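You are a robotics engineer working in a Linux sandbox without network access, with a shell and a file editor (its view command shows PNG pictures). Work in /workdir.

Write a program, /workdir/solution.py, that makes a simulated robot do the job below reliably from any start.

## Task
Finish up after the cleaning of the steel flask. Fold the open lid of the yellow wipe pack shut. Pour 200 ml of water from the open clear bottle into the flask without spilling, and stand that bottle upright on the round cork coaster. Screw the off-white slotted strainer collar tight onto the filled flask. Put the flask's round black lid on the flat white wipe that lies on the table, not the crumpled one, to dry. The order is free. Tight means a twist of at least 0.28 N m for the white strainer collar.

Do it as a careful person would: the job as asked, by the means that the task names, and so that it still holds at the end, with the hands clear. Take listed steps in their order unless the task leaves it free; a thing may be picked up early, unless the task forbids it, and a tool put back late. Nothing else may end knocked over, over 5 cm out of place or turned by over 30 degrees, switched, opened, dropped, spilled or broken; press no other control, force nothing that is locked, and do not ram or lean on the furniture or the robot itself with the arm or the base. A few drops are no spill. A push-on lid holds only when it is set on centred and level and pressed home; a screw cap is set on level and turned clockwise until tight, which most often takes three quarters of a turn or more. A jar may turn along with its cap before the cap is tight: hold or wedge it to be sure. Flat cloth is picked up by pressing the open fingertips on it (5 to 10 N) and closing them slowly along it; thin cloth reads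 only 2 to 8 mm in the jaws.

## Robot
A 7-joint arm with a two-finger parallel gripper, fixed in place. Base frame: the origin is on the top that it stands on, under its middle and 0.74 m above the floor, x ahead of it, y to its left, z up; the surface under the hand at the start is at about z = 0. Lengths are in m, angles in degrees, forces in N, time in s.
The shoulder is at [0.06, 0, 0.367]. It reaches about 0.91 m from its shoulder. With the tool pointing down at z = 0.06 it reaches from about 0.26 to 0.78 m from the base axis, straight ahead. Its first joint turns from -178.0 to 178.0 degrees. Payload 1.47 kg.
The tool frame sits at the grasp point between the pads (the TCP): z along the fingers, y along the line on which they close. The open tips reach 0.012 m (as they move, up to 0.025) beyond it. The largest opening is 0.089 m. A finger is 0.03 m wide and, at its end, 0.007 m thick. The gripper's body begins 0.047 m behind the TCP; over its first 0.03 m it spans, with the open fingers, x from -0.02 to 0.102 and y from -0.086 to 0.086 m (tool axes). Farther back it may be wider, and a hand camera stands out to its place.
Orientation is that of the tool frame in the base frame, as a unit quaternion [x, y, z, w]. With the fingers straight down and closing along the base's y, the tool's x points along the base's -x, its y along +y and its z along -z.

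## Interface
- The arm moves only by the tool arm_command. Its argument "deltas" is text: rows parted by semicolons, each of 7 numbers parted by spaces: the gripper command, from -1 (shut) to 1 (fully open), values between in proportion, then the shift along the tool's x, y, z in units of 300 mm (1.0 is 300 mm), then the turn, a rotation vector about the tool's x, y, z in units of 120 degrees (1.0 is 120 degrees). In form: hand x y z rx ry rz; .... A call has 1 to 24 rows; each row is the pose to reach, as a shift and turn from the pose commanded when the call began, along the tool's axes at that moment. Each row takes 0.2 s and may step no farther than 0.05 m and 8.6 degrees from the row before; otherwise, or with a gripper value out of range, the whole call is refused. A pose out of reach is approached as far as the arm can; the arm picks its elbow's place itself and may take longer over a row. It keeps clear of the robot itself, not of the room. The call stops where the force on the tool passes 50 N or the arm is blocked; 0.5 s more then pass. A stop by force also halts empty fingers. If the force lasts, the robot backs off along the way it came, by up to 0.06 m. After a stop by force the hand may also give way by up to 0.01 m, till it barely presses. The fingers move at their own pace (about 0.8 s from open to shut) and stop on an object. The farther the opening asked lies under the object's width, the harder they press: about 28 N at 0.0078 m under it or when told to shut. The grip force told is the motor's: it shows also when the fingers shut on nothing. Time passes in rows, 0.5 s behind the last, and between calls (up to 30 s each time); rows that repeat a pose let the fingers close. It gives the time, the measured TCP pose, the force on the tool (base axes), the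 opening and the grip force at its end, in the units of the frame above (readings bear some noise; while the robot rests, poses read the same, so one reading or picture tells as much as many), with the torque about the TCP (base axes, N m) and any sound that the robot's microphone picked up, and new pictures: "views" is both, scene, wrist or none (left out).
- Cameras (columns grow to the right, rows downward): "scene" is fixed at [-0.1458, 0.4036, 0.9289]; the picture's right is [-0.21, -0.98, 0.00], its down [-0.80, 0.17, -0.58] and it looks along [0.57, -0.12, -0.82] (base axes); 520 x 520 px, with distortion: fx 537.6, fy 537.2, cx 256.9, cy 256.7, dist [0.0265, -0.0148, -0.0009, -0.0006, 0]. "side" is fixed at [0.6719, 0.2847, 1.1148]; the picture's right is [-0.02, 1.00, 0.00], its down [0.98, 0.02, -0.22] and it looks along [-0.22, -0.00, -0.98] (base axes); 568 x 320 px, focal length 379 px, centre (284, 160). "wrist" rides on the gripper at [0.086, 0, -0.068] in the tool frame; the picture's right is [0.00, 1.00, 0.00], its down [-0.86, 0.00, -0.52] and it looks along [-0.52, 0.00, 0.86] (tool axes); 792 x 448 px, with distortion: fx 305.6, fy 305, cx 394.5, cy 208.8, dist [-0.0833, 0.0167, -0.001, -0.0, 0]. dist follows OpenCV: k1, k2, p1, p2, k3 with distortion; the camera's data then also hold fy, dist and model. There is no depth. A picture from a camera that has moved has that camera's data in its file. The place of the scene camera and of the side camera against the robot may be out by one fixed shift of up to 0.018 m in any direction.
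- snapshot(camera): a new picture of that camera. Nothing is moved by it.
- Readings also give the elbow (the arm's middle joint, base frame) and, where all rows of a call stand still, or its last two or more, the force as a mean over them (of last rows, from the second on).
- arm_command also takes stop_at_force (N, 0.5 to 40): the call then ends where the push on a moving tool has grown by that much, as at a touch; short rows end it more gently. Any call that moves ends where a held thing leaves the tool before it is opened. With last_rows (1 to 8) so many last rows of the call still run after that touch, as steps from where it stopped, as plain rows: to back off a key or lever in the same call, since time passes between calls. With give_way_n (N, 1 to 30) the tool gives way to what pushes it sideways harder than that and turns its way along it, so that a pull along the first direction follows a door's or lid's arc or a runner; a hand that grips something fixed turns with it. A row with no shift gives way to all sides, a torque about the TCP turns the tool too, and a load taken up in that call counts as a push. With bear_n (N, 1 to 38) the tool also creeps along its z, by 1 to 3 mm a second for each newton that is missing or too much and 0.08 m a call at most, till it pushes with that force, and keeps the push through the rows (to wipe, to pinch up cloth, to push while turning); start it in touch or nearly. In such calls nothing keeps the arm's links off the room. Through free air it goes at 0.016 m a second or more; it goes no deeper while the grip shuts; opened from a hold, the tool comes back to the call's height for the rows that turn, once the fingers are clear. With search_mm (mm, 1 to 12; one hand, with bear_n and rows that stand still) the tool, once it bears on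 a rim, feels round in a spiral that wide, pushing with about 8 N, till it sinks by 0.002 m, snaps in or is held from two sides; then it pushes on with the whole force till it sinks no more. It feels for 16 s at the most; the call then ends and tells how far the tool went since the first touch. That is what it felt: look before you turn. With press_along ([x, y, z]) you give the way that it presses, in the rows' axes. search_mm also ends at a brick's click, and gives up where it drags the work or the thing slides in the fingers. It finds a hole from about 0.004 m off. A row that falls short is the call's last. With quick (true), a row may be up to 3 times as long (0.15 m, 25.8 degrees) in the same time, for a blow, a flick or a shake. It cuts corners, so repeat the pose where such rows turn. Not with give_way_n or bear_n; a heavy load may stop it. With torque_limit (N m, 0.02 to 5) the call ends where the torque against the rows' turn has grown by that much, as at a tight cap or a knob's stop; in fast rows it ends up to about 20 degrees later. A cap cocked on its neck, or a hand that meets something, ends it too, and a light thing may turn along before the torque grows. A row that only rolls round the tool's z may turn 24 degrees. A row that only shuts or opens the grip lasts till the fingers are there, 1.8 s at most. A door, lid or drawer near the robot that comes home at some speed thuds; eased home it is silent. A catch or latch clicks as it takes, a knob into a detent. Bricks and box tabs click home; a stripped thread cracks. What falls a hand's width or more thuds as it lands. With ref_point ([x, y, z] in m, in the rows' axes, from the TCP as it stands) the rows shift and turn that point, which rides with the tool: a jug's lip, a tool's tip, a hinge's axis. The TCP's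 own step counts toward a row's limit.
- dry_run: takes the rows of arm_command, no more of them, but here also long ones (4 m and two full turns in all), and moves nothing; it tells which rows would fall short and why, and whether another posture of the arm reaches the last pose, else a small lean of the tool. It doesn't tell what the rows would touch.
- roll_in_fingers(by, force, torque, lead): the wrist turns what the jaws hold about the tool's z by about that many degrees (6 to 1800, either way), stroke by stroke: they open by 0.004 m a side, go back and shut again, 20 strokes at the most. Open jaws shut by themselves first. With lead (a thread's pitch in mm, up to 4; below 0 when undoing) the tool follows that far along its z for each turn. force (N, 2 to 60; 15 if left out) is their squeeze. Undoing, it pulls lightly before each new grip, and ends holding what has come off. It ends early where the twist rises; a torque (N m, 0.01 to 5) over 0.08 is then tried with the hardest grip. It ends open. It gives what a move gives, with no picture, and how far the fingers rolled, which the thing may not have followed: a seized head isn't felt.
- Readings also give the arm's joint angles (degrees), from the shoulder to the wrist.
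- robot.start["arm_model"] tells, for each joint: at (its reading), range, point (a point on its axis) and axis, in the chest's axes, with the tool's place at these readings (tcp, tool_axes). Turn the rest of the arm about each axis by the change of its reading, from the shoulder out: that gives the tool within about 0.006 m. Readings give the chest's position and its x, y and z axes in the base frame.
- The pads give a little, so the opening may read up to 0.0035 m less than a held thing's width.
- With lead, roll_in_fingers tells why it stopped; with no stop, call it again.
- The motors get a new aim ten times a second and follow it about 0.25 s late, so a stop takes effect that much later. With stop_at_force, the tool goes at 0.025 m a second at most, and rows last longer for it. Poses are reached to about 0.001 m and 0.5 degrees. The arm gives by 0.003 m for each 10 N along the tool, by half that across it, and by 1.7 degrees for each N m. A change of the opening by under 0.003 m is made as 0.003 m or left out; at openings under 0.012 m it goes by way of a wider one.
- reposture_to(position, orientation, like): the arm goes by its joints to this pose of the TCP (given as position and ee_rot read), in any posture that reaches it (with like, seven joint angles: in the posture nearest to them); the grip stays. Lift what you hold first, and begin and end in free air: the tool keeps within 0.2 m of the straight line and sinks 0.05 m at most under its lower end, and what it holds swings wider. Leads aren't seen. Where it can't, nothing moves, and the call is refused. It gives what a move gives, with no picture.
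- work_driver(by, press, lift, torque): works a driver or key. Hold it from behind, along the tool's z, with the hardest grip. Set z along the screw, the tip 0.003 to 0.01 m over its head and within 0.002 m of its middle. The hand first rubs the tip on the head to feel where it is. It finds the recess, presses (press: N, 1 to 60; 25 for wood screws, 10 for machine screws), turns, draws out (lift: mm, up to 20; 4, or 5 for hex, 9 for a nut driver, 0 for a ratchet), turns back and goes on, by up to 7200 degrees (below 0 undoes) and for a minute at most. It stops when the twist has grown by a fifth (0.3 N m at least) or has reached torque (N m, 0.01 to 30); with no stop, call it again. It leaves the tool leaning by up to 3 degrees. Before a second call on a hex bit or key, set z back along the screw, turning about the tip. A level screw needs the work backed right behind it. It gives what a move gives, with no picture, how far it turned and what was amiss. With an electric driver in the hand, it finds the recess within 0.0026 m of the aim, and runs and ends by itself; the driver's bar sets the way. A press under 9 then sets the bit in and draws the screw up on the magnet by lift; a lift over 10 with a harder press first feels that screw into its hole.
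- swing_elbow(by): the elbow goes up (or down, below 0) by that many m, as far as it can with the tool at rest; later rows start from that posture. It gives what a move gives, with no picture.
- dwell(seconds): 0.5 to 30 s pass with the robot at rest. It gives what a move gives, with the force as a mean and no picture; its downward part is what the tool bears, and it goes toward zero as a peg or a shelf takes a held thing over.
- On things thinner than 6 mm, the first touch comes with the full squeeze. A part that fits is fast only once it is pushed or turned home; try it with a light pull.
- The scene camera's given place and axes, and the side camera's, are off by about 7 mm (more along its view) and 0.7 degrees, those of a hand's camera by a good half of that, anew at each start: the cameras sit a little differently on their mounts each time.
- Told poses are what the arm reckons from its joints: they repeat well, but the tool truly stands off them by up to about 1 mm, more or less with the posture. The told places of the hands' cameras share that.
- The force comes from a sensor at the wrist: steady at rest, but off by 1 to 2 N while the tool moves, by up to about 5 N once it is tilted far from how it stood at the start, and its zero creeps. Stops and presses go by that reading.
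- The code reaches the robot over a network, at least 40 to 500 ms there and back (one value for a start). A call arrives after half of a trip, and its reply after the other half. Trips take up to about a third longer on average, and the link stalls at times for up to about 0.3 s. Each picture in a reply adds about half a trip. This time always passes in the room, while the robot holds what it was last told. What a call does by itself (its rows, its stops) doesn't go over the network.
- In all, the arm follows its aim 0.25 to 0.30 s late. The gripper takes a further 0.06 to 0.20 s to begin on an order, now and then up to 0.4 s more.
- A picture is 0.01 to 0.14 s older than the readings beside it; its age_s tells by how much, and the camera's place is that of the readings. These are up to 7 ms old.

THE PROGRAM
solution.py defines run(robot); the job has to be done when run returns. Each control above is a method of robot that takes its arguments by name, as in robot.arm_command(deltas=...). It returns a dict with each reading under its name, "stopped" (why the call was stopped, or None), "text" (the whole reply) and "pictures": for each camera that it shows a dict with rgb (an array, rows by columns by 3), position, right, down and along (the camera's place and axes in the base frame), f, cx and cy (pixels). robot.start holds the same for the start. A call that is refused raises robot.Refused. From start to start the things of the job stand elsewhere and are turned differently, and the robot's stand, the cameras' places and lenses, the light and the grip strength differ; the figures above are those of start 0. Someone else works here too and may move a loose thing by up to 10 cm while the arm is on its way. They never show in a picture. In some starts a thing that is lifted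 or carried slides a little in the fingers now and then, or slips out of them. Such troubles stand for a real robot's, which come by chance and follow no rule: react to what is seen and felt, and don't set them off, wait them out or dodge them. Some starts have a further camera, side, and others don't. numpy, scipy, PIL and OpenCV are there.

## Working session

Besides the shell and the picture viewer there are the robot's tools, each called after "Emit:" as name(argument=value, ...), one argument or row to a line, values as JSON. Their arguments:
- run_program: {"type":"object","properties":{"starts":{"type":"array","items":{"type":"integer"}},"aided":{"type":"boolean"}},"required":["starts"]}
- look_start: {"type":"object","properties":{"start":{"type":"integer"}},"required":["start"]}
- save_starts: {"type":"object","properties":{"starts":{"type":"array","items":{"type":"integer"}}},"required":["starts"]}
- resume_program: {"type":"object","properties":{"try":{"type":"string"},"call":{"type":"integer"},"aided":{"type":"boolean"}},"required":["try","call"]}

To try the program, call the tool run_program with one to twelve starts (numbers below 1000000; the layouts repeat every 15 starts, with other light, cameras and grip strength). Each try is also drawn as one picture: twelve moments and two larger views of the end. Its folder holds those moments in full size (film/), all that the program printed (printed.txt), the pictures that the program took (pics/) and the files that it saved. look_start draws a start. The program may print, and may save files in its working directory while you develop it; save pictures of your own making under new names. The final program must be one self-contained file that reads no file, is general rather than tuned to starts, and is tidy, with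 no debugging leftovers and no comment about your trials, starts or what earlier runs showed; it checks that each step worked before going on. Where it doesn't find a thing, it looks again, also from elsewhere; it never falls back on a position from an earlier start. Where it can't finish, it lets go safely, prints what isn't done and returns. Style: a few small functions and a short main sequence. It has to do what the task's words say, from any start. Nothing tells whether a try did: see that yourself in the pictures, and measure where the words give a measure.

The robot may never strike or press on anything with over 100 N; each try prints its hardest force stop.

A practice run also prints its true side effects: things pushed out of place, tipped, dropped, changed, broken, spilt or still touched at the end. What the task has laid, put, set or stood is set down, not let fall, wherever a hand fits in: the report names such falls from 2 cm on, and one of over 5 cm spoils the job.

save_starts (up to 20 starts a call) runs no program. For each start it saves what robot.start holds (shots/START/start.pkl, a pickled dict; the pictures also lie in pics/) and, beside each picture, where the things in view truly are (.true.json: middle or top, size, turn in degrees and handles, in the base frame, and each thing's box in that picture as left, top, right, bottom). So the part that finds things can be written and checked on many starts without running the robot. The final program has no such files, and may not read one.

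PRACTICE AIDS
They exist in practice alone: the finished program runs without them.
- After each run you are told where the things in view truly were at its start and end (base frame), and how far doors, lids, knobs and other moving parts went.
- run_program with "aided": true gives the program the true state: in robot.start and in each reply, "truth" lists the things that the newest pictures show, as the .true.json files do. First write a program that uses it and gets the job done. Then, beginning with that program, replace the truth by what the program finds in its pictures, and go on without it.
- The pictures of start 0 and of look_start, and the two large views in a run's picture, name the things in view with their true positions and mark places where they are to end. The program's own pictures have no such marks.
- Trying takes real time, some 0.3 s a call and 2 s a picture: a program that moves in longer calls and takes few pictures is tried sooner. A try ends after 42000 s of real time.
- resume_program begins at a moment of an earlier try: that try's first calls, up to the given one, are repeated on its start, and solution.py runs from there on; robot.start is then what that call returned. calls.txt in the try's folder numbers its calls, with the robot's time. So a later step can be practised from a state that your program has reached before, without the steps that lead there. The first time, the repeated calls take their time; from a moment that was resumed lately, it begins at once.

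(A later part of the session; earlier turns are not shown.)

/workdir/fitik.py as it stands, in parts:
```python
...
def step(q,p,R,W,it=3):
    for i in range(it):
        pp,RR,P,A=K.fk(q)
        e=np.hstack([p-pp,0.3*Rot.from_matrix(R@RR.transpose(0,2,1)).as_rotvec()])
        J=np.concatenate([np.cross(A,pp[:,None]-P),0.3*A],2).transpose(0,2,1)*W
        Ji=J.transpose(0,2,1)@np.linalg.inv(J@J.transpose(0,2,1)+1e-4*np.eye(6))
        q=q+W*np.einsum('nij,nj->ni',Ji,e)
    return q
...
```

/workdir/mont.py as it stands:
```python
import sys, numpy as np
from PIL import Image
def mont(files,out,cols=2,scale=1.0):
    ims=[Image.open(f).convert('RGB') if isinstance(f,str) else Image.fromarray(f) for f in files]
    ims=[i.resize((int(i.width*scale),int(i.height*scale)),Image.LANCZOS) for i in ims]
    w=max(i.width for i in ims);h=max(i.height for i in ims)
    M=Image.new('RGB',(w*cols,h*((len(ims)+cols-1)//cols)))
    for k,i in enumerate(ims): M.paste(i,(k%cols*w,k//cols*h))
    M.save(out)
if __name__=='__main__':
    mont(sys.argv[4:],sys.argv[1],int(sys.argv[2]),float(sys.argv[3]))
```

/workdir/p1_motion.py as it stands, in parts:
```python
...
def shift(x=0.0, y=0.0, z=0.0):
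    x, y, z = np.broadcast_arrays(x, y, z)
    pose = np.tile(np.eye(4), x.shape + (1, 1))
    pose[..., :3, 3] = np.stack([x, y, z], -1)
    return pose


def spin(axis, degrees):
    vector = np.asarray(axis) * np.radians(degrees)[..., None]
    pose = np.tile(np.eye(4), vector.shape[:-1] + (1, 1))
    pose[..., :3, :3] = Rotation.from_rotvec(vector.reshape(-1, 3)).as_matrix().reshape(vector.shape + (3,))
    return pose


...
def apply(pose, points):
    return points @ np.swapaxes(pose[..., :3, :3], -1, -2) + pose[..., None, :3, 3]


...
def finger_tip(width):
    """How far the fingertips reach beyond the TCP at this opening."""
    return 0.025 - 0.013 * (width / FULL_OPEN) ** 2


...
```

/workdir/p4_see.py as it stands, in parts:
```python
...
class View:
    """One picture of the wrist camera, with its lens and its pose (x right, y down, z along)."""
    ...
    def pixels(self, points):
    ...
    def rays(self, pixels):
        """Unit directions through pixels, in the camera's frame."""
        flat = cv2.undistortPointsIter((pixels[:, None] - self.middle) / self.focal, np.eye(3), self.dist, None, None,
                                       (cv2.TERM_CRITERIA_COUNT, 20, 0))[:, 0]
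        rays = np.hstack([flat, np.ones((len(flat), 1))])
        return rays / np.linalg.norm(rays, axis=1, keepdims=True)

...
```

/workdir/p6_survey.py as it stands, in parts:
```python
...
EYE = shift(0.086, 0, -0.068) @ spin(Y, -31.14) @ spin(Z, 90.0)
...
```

```bash
cd /workdir && cat p4_see.py p5_pour.py p6_survey.py devtools.py solution.py truth.py
```

```text
from p3_arm import *
from scipy import ndimage
from scipy.optimize import least_squares
from scipy.signal import fftconvolve
# ---------------------------------------------------------------- pictures

class View:
    """One picture of the wrist camera, with its lens and its pose (x right, y down, z along)."""

    def __init__(self, picture, mount=np.eye(4)):
        self.rgb = picture["rgb"]
        self.told = shift(*picture["position"])
        self.told[:3, :3] = np.transpose([picture["right"], picture["down"], picture["along"]])
        self.pose = self.told @ mount
        self.focal = np.array([picture["f"], picture.get("fy", picture["f"])])
        self.middle = np.array([picture["cx"], picture["cy"]])
        self.dist = np.array(picture.get("dist", np.zeros(5)), float)
        self.clear = np.ones(self.rgb.shape[:2], np.float32)

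    def pixels(self, points):
        local = apply(np.linalg.inv(self.pose), points)
        x, y = np.moveaxis(np.clip(local[..., :2] / np.maximum(local[..., 2:], 1e-3), -2, 2), -1, 0)
        k1, k2, p1, p2, k3 = self.dist
        r = x * x + y * y
        bend = 1 + r * (k1 + r * (k2 + r * k3))
        bent = np.stack([x * bend + 2 * p1 * x * y + p2 * (r + 2 * x * x), y * bend + 2 * p2 * x * y + p1 * (r + 2 * y * y)], -1)
        return (self.middle + self.focal * bent).astype(np.float32)

    def rays(self, pixels):
        """Unit directions through pixels, in the camera's frame."""
        flat = cv2.undistortPointsIter((pixels[:, None] - self.middle) / self.focal, np.eye(3), self.dist, None, None,
                                       (cv2.TERM_CRITERIA_COUNT, 20, 0))[:, 0]
        rays = np.hstack([flat, np.ones((len(flat), 1))])
        return rays / np.linalg.norm(rays, axis=1, keepdims=True)

    def sample(self, points):
        """The colours at a grid of points, and where they are in sight."""
        pixels = self.pixels(points)
        colours = cv2.remap(self.rgb, pixels, None, cv2.INTER_CUBIC, borderMode=cv2.BORDER_REPLICATE)
        return colours, cv2.remap(self.clear, pixels, None, cv2.INTER_NEAREST)


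def grid(frame, half, cell):
    """A square of points in the x-y plane of a frame."""
    steps = np.arange(-round(half / cell), round(half / cell) + 1) * cell
    x, y = np.meshgrid(steps, steps, indexing="ij")
    return apply(frame, np.stack([x, y, 0 * x], -1))


def ring_match(colours, seen, radii, blur):
    """For each cell, how well edges follow circles of these radii (in cells) round it, and how much is in sight."""
    smooth = cv2.GaussianBlur(np.sqrt(colours.astype(np.float32)), (0, 0), blur)
    slope = np.gradient(smooth, axis=0) + 1j * np.gradient(smooth, axis=1)
    strength = np.linalg.norm(slope, axis=-1) + 1e-6
    edges = (slope ** 2).sum(-1) / (strength * (strength + 0.25 / blur)) * seen
    reach = int(max(radii)) + 3
    offset = np.arange(-reach, reach + 1)[:, None] + 1j * np.arange(-reach, reach + 1)
    ring = sum(np.exp(-(np.abs(offset) - radius) ** 2) for radius in radii)
    ring /= ring.sum()
    return fftconvolve(edges, ring * np.exp(-2j * np.angle(offset)), "same").real, fftconvolve(seen, ring, "same")


def peak(score):
    """The place (in cells from the middle, finer than a cell) and the height of a map's highest point."""
    best = np.array(np.unravel_index(score[1:-1, 1:-1].argmax(), np.array(score.shape) - 2)) + 1
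    (_, up, _), (left, top, right), (_, down, _) = score[best[0] - 1:best[0] + 2, best[1] - 1:best[1] + 2]
    fine = np.array([down - up, right - left]) / (2 * (2 * top - np.array([down + up, right + left])) + 1e-9)
    return best + np.clip(fine, -1, 1) - np.array(score.shape) // 2, top


def best_circle(view, frame, cell, sizes, match, radius):
    """The middle of a circle of known radius, from the apparent size at which it matches best in a frame's plane."""
    found = [peak(match(size / cell)) for size in sizes]
    best = int(np.argmax([score for _, score in found]))
    seen_at = apply(frame, np.append(found[best][0] * cell, 0)[None])[0]
    return view.pose[:3, 3] + (seen_at - view.pose[:3, 3]) * radius / sizes[best], found[best][1]


def bottle_mouth(view, bottle):
    cell, frame = 0.0002, bottle @ shift(z=0.179)
    colours, seen = view.sample(grid(frame, 0.04, cell))
    colours, seen[:150] = cv2.medianBlur(colours, 11), 0
    return best_circle(view, frame, cell, np.arange(0.015, 0.024, 0.0001),
                       lambda size: ring_match(colours, seen, [size], 1.2)[0][130:-130, 130:-130], 0.018)


def water_middle(view, bottle, mouth):
    cell, frame = 0.0004, bottle @ shift(z=0.08)
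    points = grid(frame, 0.08, cell)
    colours = np.log(view.sample(points)[0] + 8.0)
    cyan = cv2.GaussianBlur(colours[..., 1] - colours[..., 0], (0, 0), 1)
    eye, axis, window = view.pose[:3, 3], bottle[:3, 2], True
    for centre in (mouth, mouth - 0.022 * axis):
        through = eye + (points - eye) * ((centre - eye) @ axis / ((points - eye) @ axis))[..., None]
        window = window & (np.linalg.norm(through - centre, axis=-1) < 0.0142)
    ridge = np.clip((cv2.GaussianBlur(cyan, (0, 0), 3) - cyan) * -1, -0.03, 0.03) * window
    distance = np.hypot(*np.mgrid[-140:141, -140:141])
    match = lambda size: fftconvolve(ridge, np.exp(-(distance - size) ** 2) / size, "same")[140:-140, 140:-140]
    return best_circle(view, frame, cell, np.arange(0.019, 0.052, 0.0001), match, 0.032)


def is_table(colours):
    red, green, blue = np.moveaxis(colours.astype(float) + 4, -1, 0)
    return (red > 1.55 * green) & (red > 1.6 * blue)


def largest(mask):
    labels, _ = ndimage.label(mask)
    return mask & (labels == np.bincount(labels[mask], minlength=1).argmax())


def middle_of_things(view, height):
    """Roughly where the things stand: the middle of the islands in the table's colour."""
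    table = largest(ndimage.binary_opening(is_table(view.rgb), iterations=2))
    islands = ndimage.binary_opening(ndimage.binary_fill_holes(table) & ~table, iterations=3)
    if not islands.any():
        raise Trouble("saw no things on the table")
    rays = view.rays(np.argwhere(islands)[:, ::-1].astype(float)) @ view.pose[:3, :3].T
    return np.mean(view.pose[:3, 3] + rays * (height - view.pose[2, 3]) / rays[:, 2:], 0)
from p3_arm import *
# ---------------------------------------------------------------- planning the steps

SAFE, TRIES = 0.40, 1200
BOTTLE_HEIGHT, BOTTLE_LIP, FLASK_HEIGHT, COASTER_HEIGHT = 0.179, 0.016, 0.213, 0.006
# How each thing is taken: height of the grasp point, range of the tool's pitch, height that it is carried at.
GRASPS = {"bottle": (0.105, (29, 35), 0.225), "flask": (0.14, (3, 30), 0.19),
          "collar": (0.027, (90, 90), 0.225), "lid": (0.016, (55, 90), 0.225)}


def width_of(name):
    return 2 * SHAPES[name][0][0]


def starting(arm, world, near, heading, pitch, /, **notes):
    """Plans that begin at random poses high above the things, near given ones."""
    high = near[:, :3, 3] * RNG.uniform(0.5, 1.0, (len(near), 1))
    high[:, 2] = world.top + SAFE
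    goal = shift(*high.T) @ aim(heading, pitch)
    plans = Plans(arm.model, world, arm.model.postures(goal), **notes)
    return plans.keep(np.linalg.norm(gap(plans["pose"], goal)[0], axis=1) < 0.002)


def grasping(arm, world, name):
    height, pitches, lift = GRASPS[name]
    foot = shift(*world.at[name][:3, 3])
    heading, pitch = bearing(foot[:3, 3]) + RNG.uniform(-130, 130, TRIES), RNG.uniform(*pitches, TRIES)
    grasp = foot @ shift(z=height) @ aim(heading, pitch) @ shift(z=-np.interp(pitch, [15, 30, 45, 55], [0, 0.006, 0.006, 0]))
    plans = starting(arm, world, grasp, heading, RNG.uniform(10, 70, TRIES), grasp=grasp, heading=heading,
                     hold=np.linalg.inv(grasp) @ foot @ spin(Z, heading))
    plans.go("over", shift(z=0.17) @ plans["grasp"] @ shift(z=-0.06), FULL_OPEN)
    plans.go("before", plans["grasp"] @ shift(z=-0.06), FULL_OPEN)
    plans.go("grasp", plans["grasp"], FULL_OPEN, skip=name)
    return plans.go("lifted", shift(z=lift) @ plans["grasp"], width_of(name), load=name)


def pouring_pose(flask, way, twist, tilt):
    """The bottle's pose when it is tilted toward way, with its lip over the flask's mouth."""
    above = np.interp(tilt, [0, 55, 70, 80, 90], [0.195, 0.05, 0.017, 0.011, 0.008])
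    short = np.interp(tilt, [0, 55, 70], [0.06, 0.022, 0.006])
    lip = shift(*flask[:3, 3]) @ spin(Z, way) @ shift(-short, 0, FLASK_HEIGHT + above)
    return lip @ spin(Y, tilt) @ shift(-BOTTLE_LIP, 0, -BOTTLE_HEIGHT) @ spin(Z, twist)


def tilting(plans):
    plans.branch(TRIES)
    plans["twist"] = plans.draw(62, 80) * np.sign(plans.draw(-1, 1))
    plans["way"] = plans["heading"] + plans.draw(-120, 120) - plans["twist"]
    for tilt in (0, 55, 70, 97, 70, 55, 0):
        bottle = pouring_pose(plans.world.at["flask"], plans["way"], plans["twist"], tilt)
        plans.go("tilted", bottle @ np.linalg.inv(plans["hold"]), width_of("bottle"), load="bottle", onto="flask")
    return plans


def placing(plans, name, spot):
    plans.branch(TRIES)
    turn = bearing(spot) + np.where(plans.draw(0, 1) < 0.5, plans.draw(-20, 20), plans.draw(-150, 150))
    plans["down"] = shift(*spot) @ spin(Z, turn) @ np.linalg.inv(plans["hold"])
    plans["above"] = shift(z=plans.draw(0.05, 0.24)) @ plans["down"]
    via = between(plans["pose"], plans["above"], 0.5)
    via[:, 2, 3] = plans["pose"][:, 2, 3]
    plans.go("via", via, width_of(name), load=name)
    plans.go("above", plans["above"], width_of(name), load=name)
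    plans.go("down", plans["down"], width_of(name), load=name)
    plans.go("away", plans["down"] @ shift(z=-0.06), FULL_OPEN, skip=name)
    return plans.go("up", shift(z=0.2) @ plans["away"] @ shift(z=-0.05), FULL_OPEN, skip=name)
from p4_see import *
from p5_pour import *
# ---------------------------------------------------------------- looking round

EYE = shift(0.086, 0, -0.068) @ spin(Y, -31.14) @ spin(Z, 90.0)


def looking(eyes, target, outward):
    """Tool poses that put the camera at eyes, aimed at target, with outward at the top of the picture."""
    along = target - eyes
    along /= np.linalg.norm(along, axis=1, keepdims=True)
    right = np.cross(along, outward)
    right /= np.linalg.norm(right, axis=1, keepdims=True)
    pose = shift(*eyes.T)
    pose[:, :3, :3] = np.stack([right, np.cross(along, right), along], -1)
    return pose @ np.linalg.inv(EYE)


def look_round(arm, world, middle):
    """Pictures of the things from four sides."""
    frame, pictures = shift(*middle[:2], world.top) @ spin(Z, bearing(middle)), []
    for ahead, aside in ((-0.18, 0.0), (-0.06, 0.2), (0.05, 0.0), (-0.06, -0.2)):
        nearer = np.linspace(0, 0.25, 150)
        eyes = apply(frame, np.stack([ahead - nearer, aside + 0 * nearer, 0.5 + 0 * nearer], 1))
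        goal = looking(eyes, frame[:3, 3] + 0.08 * Z, frame[:3, 0])
        plans = Plans(arm.model, world, arm.model.postures(goal), nearer=nearer).go("look", goal, FULL_OPEN)
        plans["cost"] += 10 * plans["nearer"] + 0.2 * np.abs(plans["q"][:, [2, 4, 6]]).sum(1)
        arm.go(arm.jump(plans)["look"])
        arm.rest(0.5)
        pictures.append(arm.picture())
    return pictures
from p3_arm import *
import json, pickle
NAMES={'steel flask':'flask','water bottle':'bottle','frosted bottle':'capped bottle','white strainer collar':'collar','black flask lid':'lid','steel cup':'cup','coaster':'coaster','folded wipe':'wipe'}
def layout(s):
    """true world of a layout from the saved truth (fixed things follow the pack)"""
    from truth import truth
    T=truth(s%15); w=World(); w.top=T['steel flask']['foot_top_z'][0]
    L=T['wipe pack lid']; ax=np.array(L['axis']); u=np.array([-ax[1],ax[0]]); u/=np.linalg.norm(u)
    yaw=np.degrees(np.arctan2(u[1],u[0])); c=np.array(L['pivot'][:2])+0.028*u
    w.at['pack']=shift(c[0],c[1],w.top)@spin(Z,yaw)
    p0=shift(0.582+0.028*.9207,0.485-0.028*.3903,0)@spin(Z,-22.97)
    w.rel=w.at['pack']@np.linalg.inv(p0)
    for n,p in (('collar',(0.467,0.269)),('cup',(0.363,0.394)),('capped bottle',(0.428,0.123))):
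        w.at[n]=shift(*(w.rel@(*p,0,1))[:3])
    for k,n in NAMES.items():
        if k in T: w.at[n]=shift(*T[k]['centre'][:2],w.top)
    return w
def brief(r,tag=''):
    print(tag,'t',r['t'],'p',r['position'],'F',r.get('mean force',r['contact_force']),'T',r['wrist_torque'],'w',r['width'],'ff',r['finger_force'],{k:v for k,v in r.items() if k not in ('t','position','mean force','contact_force','wrist_torque','width','finger_force','joint angles','elbow','text','truth','pictures','ee_rot','chest position','chest axes','stops so far',"joints allow a turn about the tool's z of") and v is not None},flush=True)
def tr(r,*names):
    for t in r.get('truth',[]):
        if any(n in t['name'] for n in names): print('   ',{k:v for k,v in t.items() if k not in('box','size')})
def get(r,name):
    for t in r.get('truth',[]):
        if t['name']==name: return t
    return {}
def yaw(pose): return np.degrees(np.arctan2(pose[1,1],pose[0,1]))
def resume(robot,s):
    import os
    here=os.getcwd(); os.chdir('/workdir'); W=layout(s); os.chdir(here)
    if 'arm_model' not in robot.start: robot.start['arm_model']=pickle.load(open(f'/workdir/shots/{s%15}/start.pkl','rb'))['arm_model']
    return Arm(robot),W
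import sys,os; sys.path.insert(0,'/workdir')
from devtools import *
from p6_survey import *
def which(robot):
    for s in range(15):
        if np.allclose(pickle.load(open(f'/workdir/shots/{s}/start.pkl','rb'))['position'],robot.start['position'],atol=.002): return s
def run(robot):
    a=Arm(robot); W=World(); W.top=a.pose[2,3]-.42
    def clip(m): return m*np.clip(np.hypot(*m[:2]),.52,.62)/np.hypot(*m[:2])
    m=clip(middle_of_things(View(robot.start['pictures']['scene']),W.top))
    P=look_round(a,W,m); W.top=0.27 if W.top>.2 else 0
    m=clip(np.mean([middle_of_things(View(p),W.top) for p in P],0)); print(m[:2].round(2))
    P+=look_round(a,W,m)
    pickle.dump(P,open('survey.pkl','wb'))
import json,glob,sys
def truth(s):
    T={}
    for f in glob.glob(f'shots/{s}/pics/*.true.json'):
        for t in json.load(open(f))['things']: T[t['name']]=t
    return T
if __name__=='__main__':
  for s in range(20):
    T=truth(s)
    print(s, ' | '.join(f"{n[:9]} {t['centre'][0]:.3f},{t['centre'][1]:.3f},{t['centre'][2]:.3f}"+(f" now{t['now']:.0f}" if 'now' in t else '') for n,t in sorted(T.items())))
  for s in range(0,20,4):
    print(s,[(n,t.get('size'),t.get('foot_top_z')) for n,t in sorted(truth(s).items())])
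```

View /workdir/start0/pics/000_scene.png

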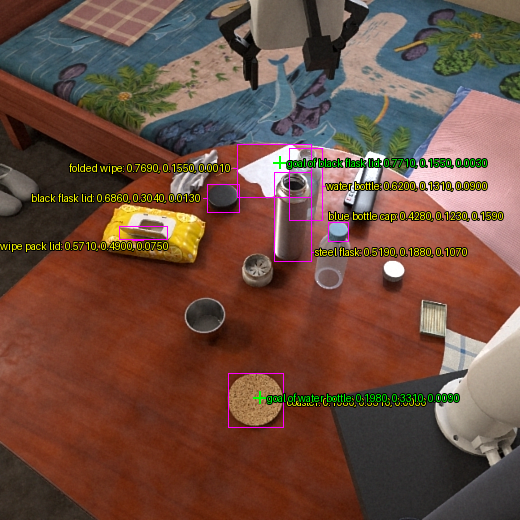

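```bash
cd /workdir && ls runs/021_start21 runs/021_start21/pics; cat runs/021_start21/printed.txt; cat runs/021_start21/calls.txt | cut -c1-200; python3 mont.py v/s21.png 2 0.9 runs/021_start21/pics/*wrist*.png; python3 truth.py | head -15
```

```text
runs/021_start21:
calls.txt
film
film.png
pics
printed.txt
solution.py
survey.pkl

runs/021_start21/pics:
000_scene.json
000_scene.png
000_side.json
000_side.png
000_wrist.json
000_wrist.png
006_wrist.json
006_wrist.png
011_wrist.json
011_wrist.png
016_wrist.json
016_wrist.png
021_wrist.json
021_wrist.png
026_wrist.json
026_wrist.png
031_wrist.json
031_wrist.png
036_wrist.json
036_wrist.png
041_wrist.json
041_wrist.png
refused [  40.  -13.    6.   64.    2.  129. -134.] [ 18. -47.   2. 126.   4.  46.  -3.]
[0.57 0.25]
1 5.3 s reposture_to
2 6.7 s arm_command
3 8.1 s dwell
4 8.4 s snapshot
5 13.3 s reposture_to
6 14.6 s arm_command
7 16.1 s dwell
8 16.5 s snapshot
9 19.4 s reposture_to
10 21.5 s arm_command
11 22.9 s dwell
12 23.3 s snapshot
13 25.5 s reposture_to
14 26.8 s arm_command
15 28.2 s dwell
16 28.7 s snapshot
17 33.3 s reposture_to
18 34.6 s arm_command
19 36.0 s dwell
20 36.4 s snapshot
21 41.8 s reposture_to
22 43.1 s arm_command
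23 44.5 s dwell
24 44.9 s snapshot
25 47.9 s reposture_to
26 49.3 s arm_command
27 50.7 s dwell
28 51.0 s snapshot
29 53.3 s reposture_to
30 55.4 s arm_command
31 56.7 s dwell
32 57.1 s snapshot
0 black fla 0.686,0.304,0.013 | blue bott 0.428,0.123,0.159 | coaster 0.198,0.331,0.003 | folded wi 0.769,0.155,0.001 | steel fla 0.519,0.188,0.107 | water bot 0.620,0.131,0.090 | wipe pack 0.571,0.490,0.075 now115
1 battery c 0.236,0.413,0.303 | black fla 0.465,0.180,0.283 | coaster 0.656,0.474,0.273 | flat remo 0.273,0.391,0.284 now-0 | flat remo 0.187,0.379,0.284 now-0 | flat remo 0.199,0.381,0.284 now-0 | folded wi 0.316,0.196,0.271 | steel fla 0.504,0.287,0.377 | water bot 0.353,0.308,0.360 | wipe pack 0.693,0.100,0.345 now115
2 black fla 0.458,-0.211,0.283 | coaster 0.940,-0.048,0.273 | crumpled  0.349,-0.291,0.278 | folded wi 0.362,-0.085,0.271 | steel fla 0.598,-0.142,0.377 | used toot 0.351,-0.212,0.271 | water bot 0.537,-0.075,0.360 | wipe pack 0.561,-0.419,0.345 now115
3 black fla 0.692,0.319,0.013 | blue bott 0.428,0.123,0.159 | coaster 0.217,0.469,0.003 | folded wi 0.769,0.155,0.001 | steel fla 0.602,0.243,0.107 | water bot 0.620,0.131,0.090 | wipe pack 0.571,0.490,0.075 now115
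4 black fla 0.591,0.236,0.013 | blue bott 0.392,0.087,0.159 | coaster 0.087,0.414,0.003 | folded wi 0.734,0.120,0.001 | steel fla 0.505,0.184,0.107 | water bot 0.526,0.081,0.090 | wipe pack 0.535,0.454,0.075 now115
5 black fla 0.686,0.304,0.013 | blue bott 0.428,0.123,0.159 | coaster 0.044,0.287,0.003 | folded wi 0.769,0.155,0.001 | steel fla 0.581,0.252,0.107 | water bot 0.572,0.136,0.090 | wipe pack 0.571,0.490,0.075 now115
6 black fla 0.489,0.182,0.283 | coaster 0.737,0.481,0.273 | crumpled  0.452,0.041,0.278 | folded wi 0.316,0.196,0.271 | steel fla 0.512,0.288,0.377 | used toot 0.398,0.097,0.271 | water bot 0.434,0.431,0.360 | wipe pack 0.693,0.100,0.345 now115
7 black fla 0.506,-0.140,0.283 | coaster 0.903,-0.077,0.273 | folded wi 0.433,-0.014,0.271 | steel fla 0.647,-0.050,0.377 | water bot 0.582,0.011,0.360 | wipe pack 0.631,-0.348,0.345 now115
8 black fla 0.506,0.155,0.283 | coaster 0.808,0.434,0.273 | crumpled  0.452,0.041,0.278 | folded wi 0.316,0.196,0.271 | steel fla 0.665,0.411,0.377 | used toot 0.398,0.097,0.271 | water bot 0.435,0.315,0.360 | wipe pack 0.693,0.100,0.345 now115
9 battery c 0.388,-0.017,0.303 | black fla 0.396,-0.336,0.283 | blue bott 0.633,-0.193,0.429 | coaster 0.888,-0.234,0.273 | flat remo 0.338,0.006,0.284 now-0 | flat remo 0.330,-0.005,0.284 now-0 | flat remo 0.339,-0.013,0.284 now-0 | flat remo 0.383,-0.027,0.277 | flat remo 0.348,-0.001,0.284 now-0 | flat remo 0.347,0.018,0.284 now-0 | folded wi 0.292,-0.226,0.271 | rounded r 0.429,-0.040,0.295 | steel fla 0.533,-0.261,0.377 | water bot 0.441,-0.202,0.360 | wipe pack 0.490,-0.560,0.345 now115
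10 black fla 0.480,0.150,0.283 | coaster 0.730,0.444,0.273 | folded wi 0.316,0.196,0.271 | steel fla 0.506,0.341,0.377 | used toot 0.398,0.097,0.271 | water bot 0.404,0.319,0.360 | wipe pack 0.693,0.100,0.345 now115
11 black fla 0.670,0.235,0.013 | blue bott 0.428,0.052,0.159 | coaster 0.145,0.342,0.003 | folded wi 0.769,0.085,0.001 | steel fla 0.556,0.165,0.107 | water bot 0.504,-0.012,0.090 | wipe pack 0.571,0.419,0.075 now115
12 black fla 0.686,0.304,0.013 | blue bott 0.428,0.123,0.159 | coaster 0.211,0.368,0.003 | folded wi 0.769,0.155,0.001 | frosted b 0.428,0.123,0.082 | steel fla 0.499,0.175,0.107 | water bot 0.620,0.131,0.090 | wipe pack 0.571,0.490,0.075 now115
13 black fla 0.644,0.274,0.013 | blue bott 0.392,0.087,0.159 | coaster 0.033,0.301,0.003 | folded wi 0.734,0.120,0.001 | steel fla 0.557,0.204,0.107 | water bot 0.468,0.143,0.090 | wipe pack 0.535,0.454,0.075 now115
14 black fla 0.721,0.246,0.013 | blue bott 0.463,0.087,0.159 | coaster 0.159,0.368,0.003 | folded wi 0.805,0.120,0.001 | frosted b 0.463,0.087,0.082 | steel fla 0.597,0.165,0.107 | water bot 0.686,0.075,0.090 | wipe pack 0.606,0.454,0.075 now115
```

View /workdir/v/s21.png

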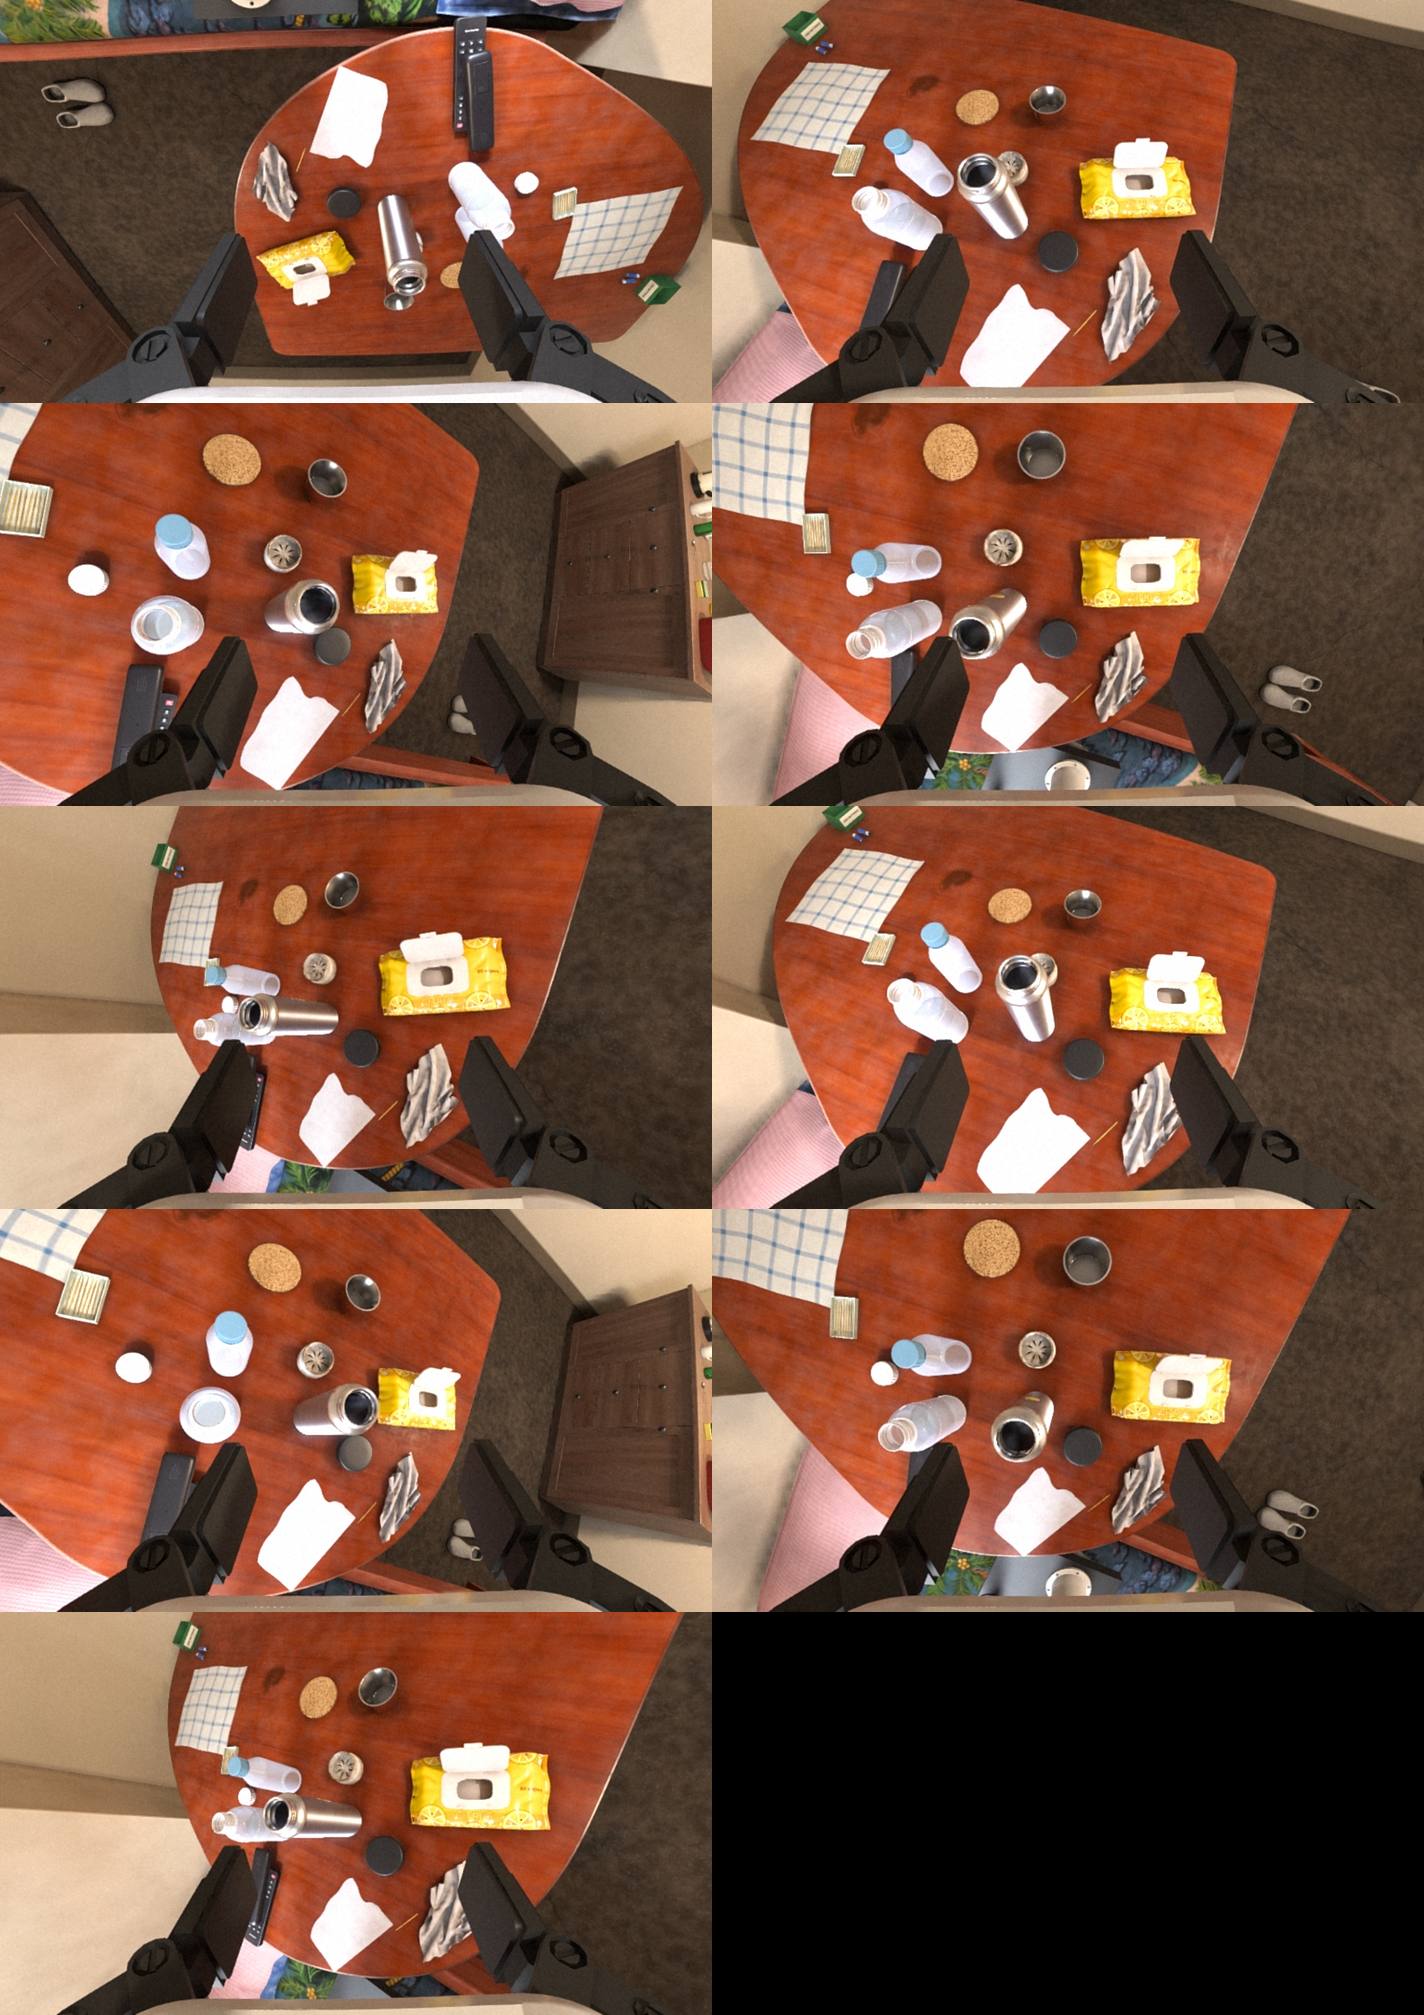

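```bash
cd /workdir
cat > t_mask.py <<'E'
from p6_survey import *
import pickle,itertools
P=pickle.load(open('runs/021_start21/survey.pkl','rb'))
v=View(P[3]); tool=v.told@np.linalg.inv(EYE)
img=v.rgb.copy()
w=FULL_OPEN; tip=finger_tip(w)
for s in (-1,1):
    for sections in ([(0.017,0.0,0.008,tip+0.002),(0.018,0.0,0.02,-0.03)],[(0.018,0.0,0.02,-0.03),(0.018,0.0,0.05,-0.052)]):
        pts=np.array([(x*h,s*(w/2+y),z) for h,a,b,z in sections for x in(-1,1) for y in (a-0.003,b)])
        px=v.pixels(apply(tool,pts))
        cv2.polylines(img,[cv2.convexHull(px).astype(np.int32)],True,(0,255,0))
cv2.imwrite('v/mask.png',cv2.resize(img[...,::-1],None,fx=1.5,fy=1.5))
print(P[3].keys())
E
python3 t_mask.py
```

```text
dict_keys(['position', 'right', 'down', 'along', 'f', 'cx', 'cy', 'fy', 'dist', 'model', 'age_s', 'rgb'])
```

View /workdir/v/mask.png

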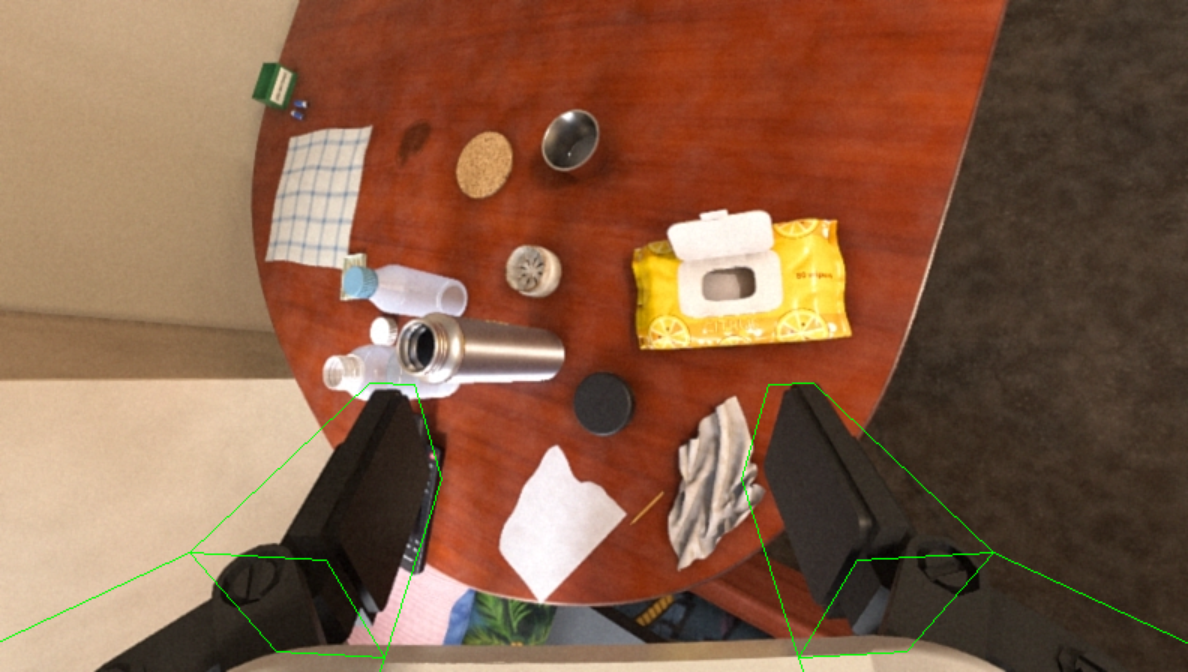

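```bash
cd /workdir && cat > t_cal.py <<'E'
from p6_survey import *
import pickle,itertools,time,sys
def hide(view,points):
    cv2.fillConvexPoly(view.clear,cv2.convexHull(view.pixels(points)).astype(np.int32),0)
def hide_hand(view,w):
    tool=view.told@np.linalg.inv(EYE); tip=finger_tip(w)
    cuts=[(0.019,0.010,tip+0.004),(0.02,0.022,-0.03),(0.02,0.055,-0.052)]
    for s in (-1,1):
        for pair in (cuts[:2],cuts[1:]):
            hide(view,apply(tool,np.array([(x*h,s*(w/2+y),z) for h,b,z in pair for x in(-1,1) for y in (-0.005,b)])))
    view.clear[-40:]=0
def features(view):
    grey=cv2.cvtColor(view.rgb,cv2.COLOR_RGB2GRAY)
    k,d=cv2.SIFT_create(1500,contrastThreshold=0.015,enable_precise_upscale=True).detectAndCompute(grey,view.clear.astype(np.uint8))
    px=np.array([p.pt for p in k]); return px,view.rays(px),d
def matches(views):
    F=[features(v) for v in views]; out=[]
    for i,j in itertools.combinations(range(len(views)),2):
        if np.linalg.norm(views[i].told[:3,3]-views[j].told[:3,3])<0.04: continue
        for a,b in cv2.BFMatcher().knnMatch(F[i][2],F[j][2],k=2):
            if a.distance<0.75*b.distance: out.append((i,j,*F[i][1][a.queryIdx],*F[j][1][a.trainIdx],*F[i][0][a.queryIdx]))
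    return np.array(out)
def mount_of(x): return shift(*x[:3])@spin(x[3:],1.0)
def misses(views,M,mount):
    poses=np.array([v.told for v in views])@mount
    A,B=poses[M[:,0].astype(int)],poses[M[:,1].astype(int)]
    a=np.einsum('nij,nj->ni',A[:,:3,:3],M[:,2:5]); b=np.einsum('nij,nj->ni',B[:,:3,:3],M[:,5:8])
    base=B[:,:3,3]-A[:,:3,3]; n=np.cross(a,b)
    err=(base*n).sum(1)/np.hypot(np.linalg.norm(np.cross(base,a),axis=1),np.linalg.norm(np.cross(base,b),axis=1))
    depth=(np.cross(base,b)*n).sum(1)/(n*n).sum(1)
    return err,A[:,:3,3]+a*depth[:,None],np.linalg.norm(n,axis=1)
def calibrate(views,prior=1):
    M=matches(views); e=misses(views,M,np.eye(4))[0]; M=M[np.abs(e)<0.025]
    x=np.zeros(6)
    for sc in (0.004,0.001):
        r=least_squares(lambda x:np.append(misses(views,M,mount_of(x))[0]/sc,prior*x/np.repeat([0.004,0.4],3)),x,loss='cauchy',x_scale=np.repeat([0.004,0.4],3)); x=r.x
    e,pts,par=misses(views,M,mount_of(x))
    return x,M,e,pts,par
if __name__=='__main__':
    P=pickle.load(open(sys.argv[1]+'/survey.pkl','rb'))
    st=pickle.load(open('shots/6/start.pkl','rb'))
    for sub in (slice(0,8),slice(0,4),slice(4,8)):
        t=time.time()
        views=[View(p) for p in P[sub]]
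        for v in views: hide_hand(v,FULL_OPEN)
        x,M,e,pts,par=calibrate(views)
        good=(np.abs(e)<0.002)&(par>.25)
        z=pts[good,2]; h,b=np.histogram(z,np.arange(-.1,.5,.002)); 
        print((x[:3]*1000).round(1),x[3:].round(2),len(M),good.sum(),'med err px',np.median(np.abs(e))*305,b[h.argmax()],h[h.argmax()-4:h.argmax()+5],time.time()-t)
E
python3 t_cal.py runs/021_start21
```

```text
[-3.2  2.4 -2.9] [-0.    0.3   0.34] 1995 653 med err px 0.30524148631052456 0.28200000000000036 [45 47 42 53 72 33 32 14 13] 0.9684996604919434
[ -1.1   2.  -23.7] [0.19 0.43 0.14] 318 190 med err px 0.3399393988203917 0.28000000000000036 [14  9 12 17 18 13  9  6  3] 0.4531254768371582
[-2.5 -0.8 -9.2] [-0.27  0.45  0.05] 313 163 med err px 0.47656112098036707 0.27200000000000035 [ 2  5 12  7 13 13  8  9 13] 0.3902013301849365
```

```bash
cd /workdir && cat > t_f.py <<'E'
import pickle,numpy as np,cv2
P=pickle.load(open('runs/021_start21/survey.pkl','rb'))
A=np.array([p['rgb'] for p in P],float)
m=np.sqrt(A.mean(0)/255)*255
img=m[230:448,50:750].astype(np.uint8)
mx=np.sqrt(A[3]/255)[230:448,50:750]*255
out=np.vstack([img,mx.astype(np.uint8)])
cv2.imwrite('v/f.png',cv2.resize(out[...,::-1],None,fx=2.4,fy=2.4,interpolation=cv2.INTER_CUBIC))
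for s in range(20):
    p=pickle.load(open(f'shots/{s}/start.pkl','rb')); w=p['pictures']['wrist']; print(s,p['width'],w['f'],w['fy'],w['cx'],w['cy'],w['dist'],w['rgb'].shape)
E
python3 t_f.py
```

```text
0 0.0888 305.6 305.0 394.5 208.8 [-0.0833  0.0167 -0.001  -0.      0.    ] (448, 792, 3)
1 0.0889 305.6 305.0 394.5 208.8 [-0.0833  0.0167 -0.001  -0.      0.    ] (448, 792, 3)
2 0.0889 305.6 305.0 394.5 208.8 [-0.0833  0.0167 -0.001  -0.      0.    ] (448, 792, 3)
3 0.0888 305.6 305.0 394.5 208.8 [-0.0833  0.0167 -0.001  -0.      0.    ] (448, 792, 3)
4 0.0888 305.6 305.0 394.5 208.8 [-0.0833  0.0167 -0.001  -0.      0.    ] (448, 792, 3)
5 0.0888 305.6 305.0 394.5 208.8 [-0.0833  0.0167 -0.001  -0.      0.    ] (448, 792, 3)
6 0.0888 305.6 305.0 394.5 208.8 [-0.0833  0.0167 -0.001  -0.      0.    ] (448, 792, 3)
7 0.0888 305.6 305.0 394.5 208.8 [-0.0833  0.0167 -0.001  -0.      0.    ] (448, 792, 3)
8 0.0888 305.6 305.0 394.5 208.8 [-0.0833  0.0167 -0.001  -0.      0.    ] (448, 792, 3)
9 0.0888 305.6 305.0 394.5 208.8 [-0.0833  0.0167 -0.001  -0.      0.    ] (448, 792, 3)
10 0.0887 305.6 305.0 394.5 208.8 [-0.0833  0.0167 -0.001  -0.      0.    ] (448, 792, 3)
11 0.0888 305.6 305.0 394.5 208.8 [-0.0833  0.0167 -0.001  -0.      0.    ] (448, 792, 3)
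12 0.0888 305.6 305.0 394.5 208.8 [-0.0833  0.0167 -0.001  -0.      0.    ] (448, 792, 3)
13 0.0888 305.6 305.0 394.5 208.8 [-0.0833  0.0167 -0.001  -0.      0.    ] (448, 792, 3)
14 0.0888 305.6 305.0 394.5 208.8 [-0.0833  0.0167 -0.001  -0.      0.    ] (448, 792, 3)
15 0.0889 305.6 305.0 394.5 208.8 [-0.0833  0.0167 -0.001  -0.      0.    ] (448, 792, 3)
16 0.089 305.6 305.0 394.5 208.8 [-0.0833  0.0167 -0.001  -0.      0.    ] (448, 792, 3)
17 0.0887 305.6 305.0 394.5 208.8 [-0.0833  0.0167 -0.001  -0.      0.    ] (448, 792, 3)
18 0.0888 305.6 305.0 394.5 208.8 [-0.0833  0.0167 -0.001  -0.      0.    ] (448, 792, 3)
19 0.0889 305.6 305.0 394.5 208.8 [-0.0833  0.0167 -0.001  -0.      0.    ] (448, 792, 3)
```

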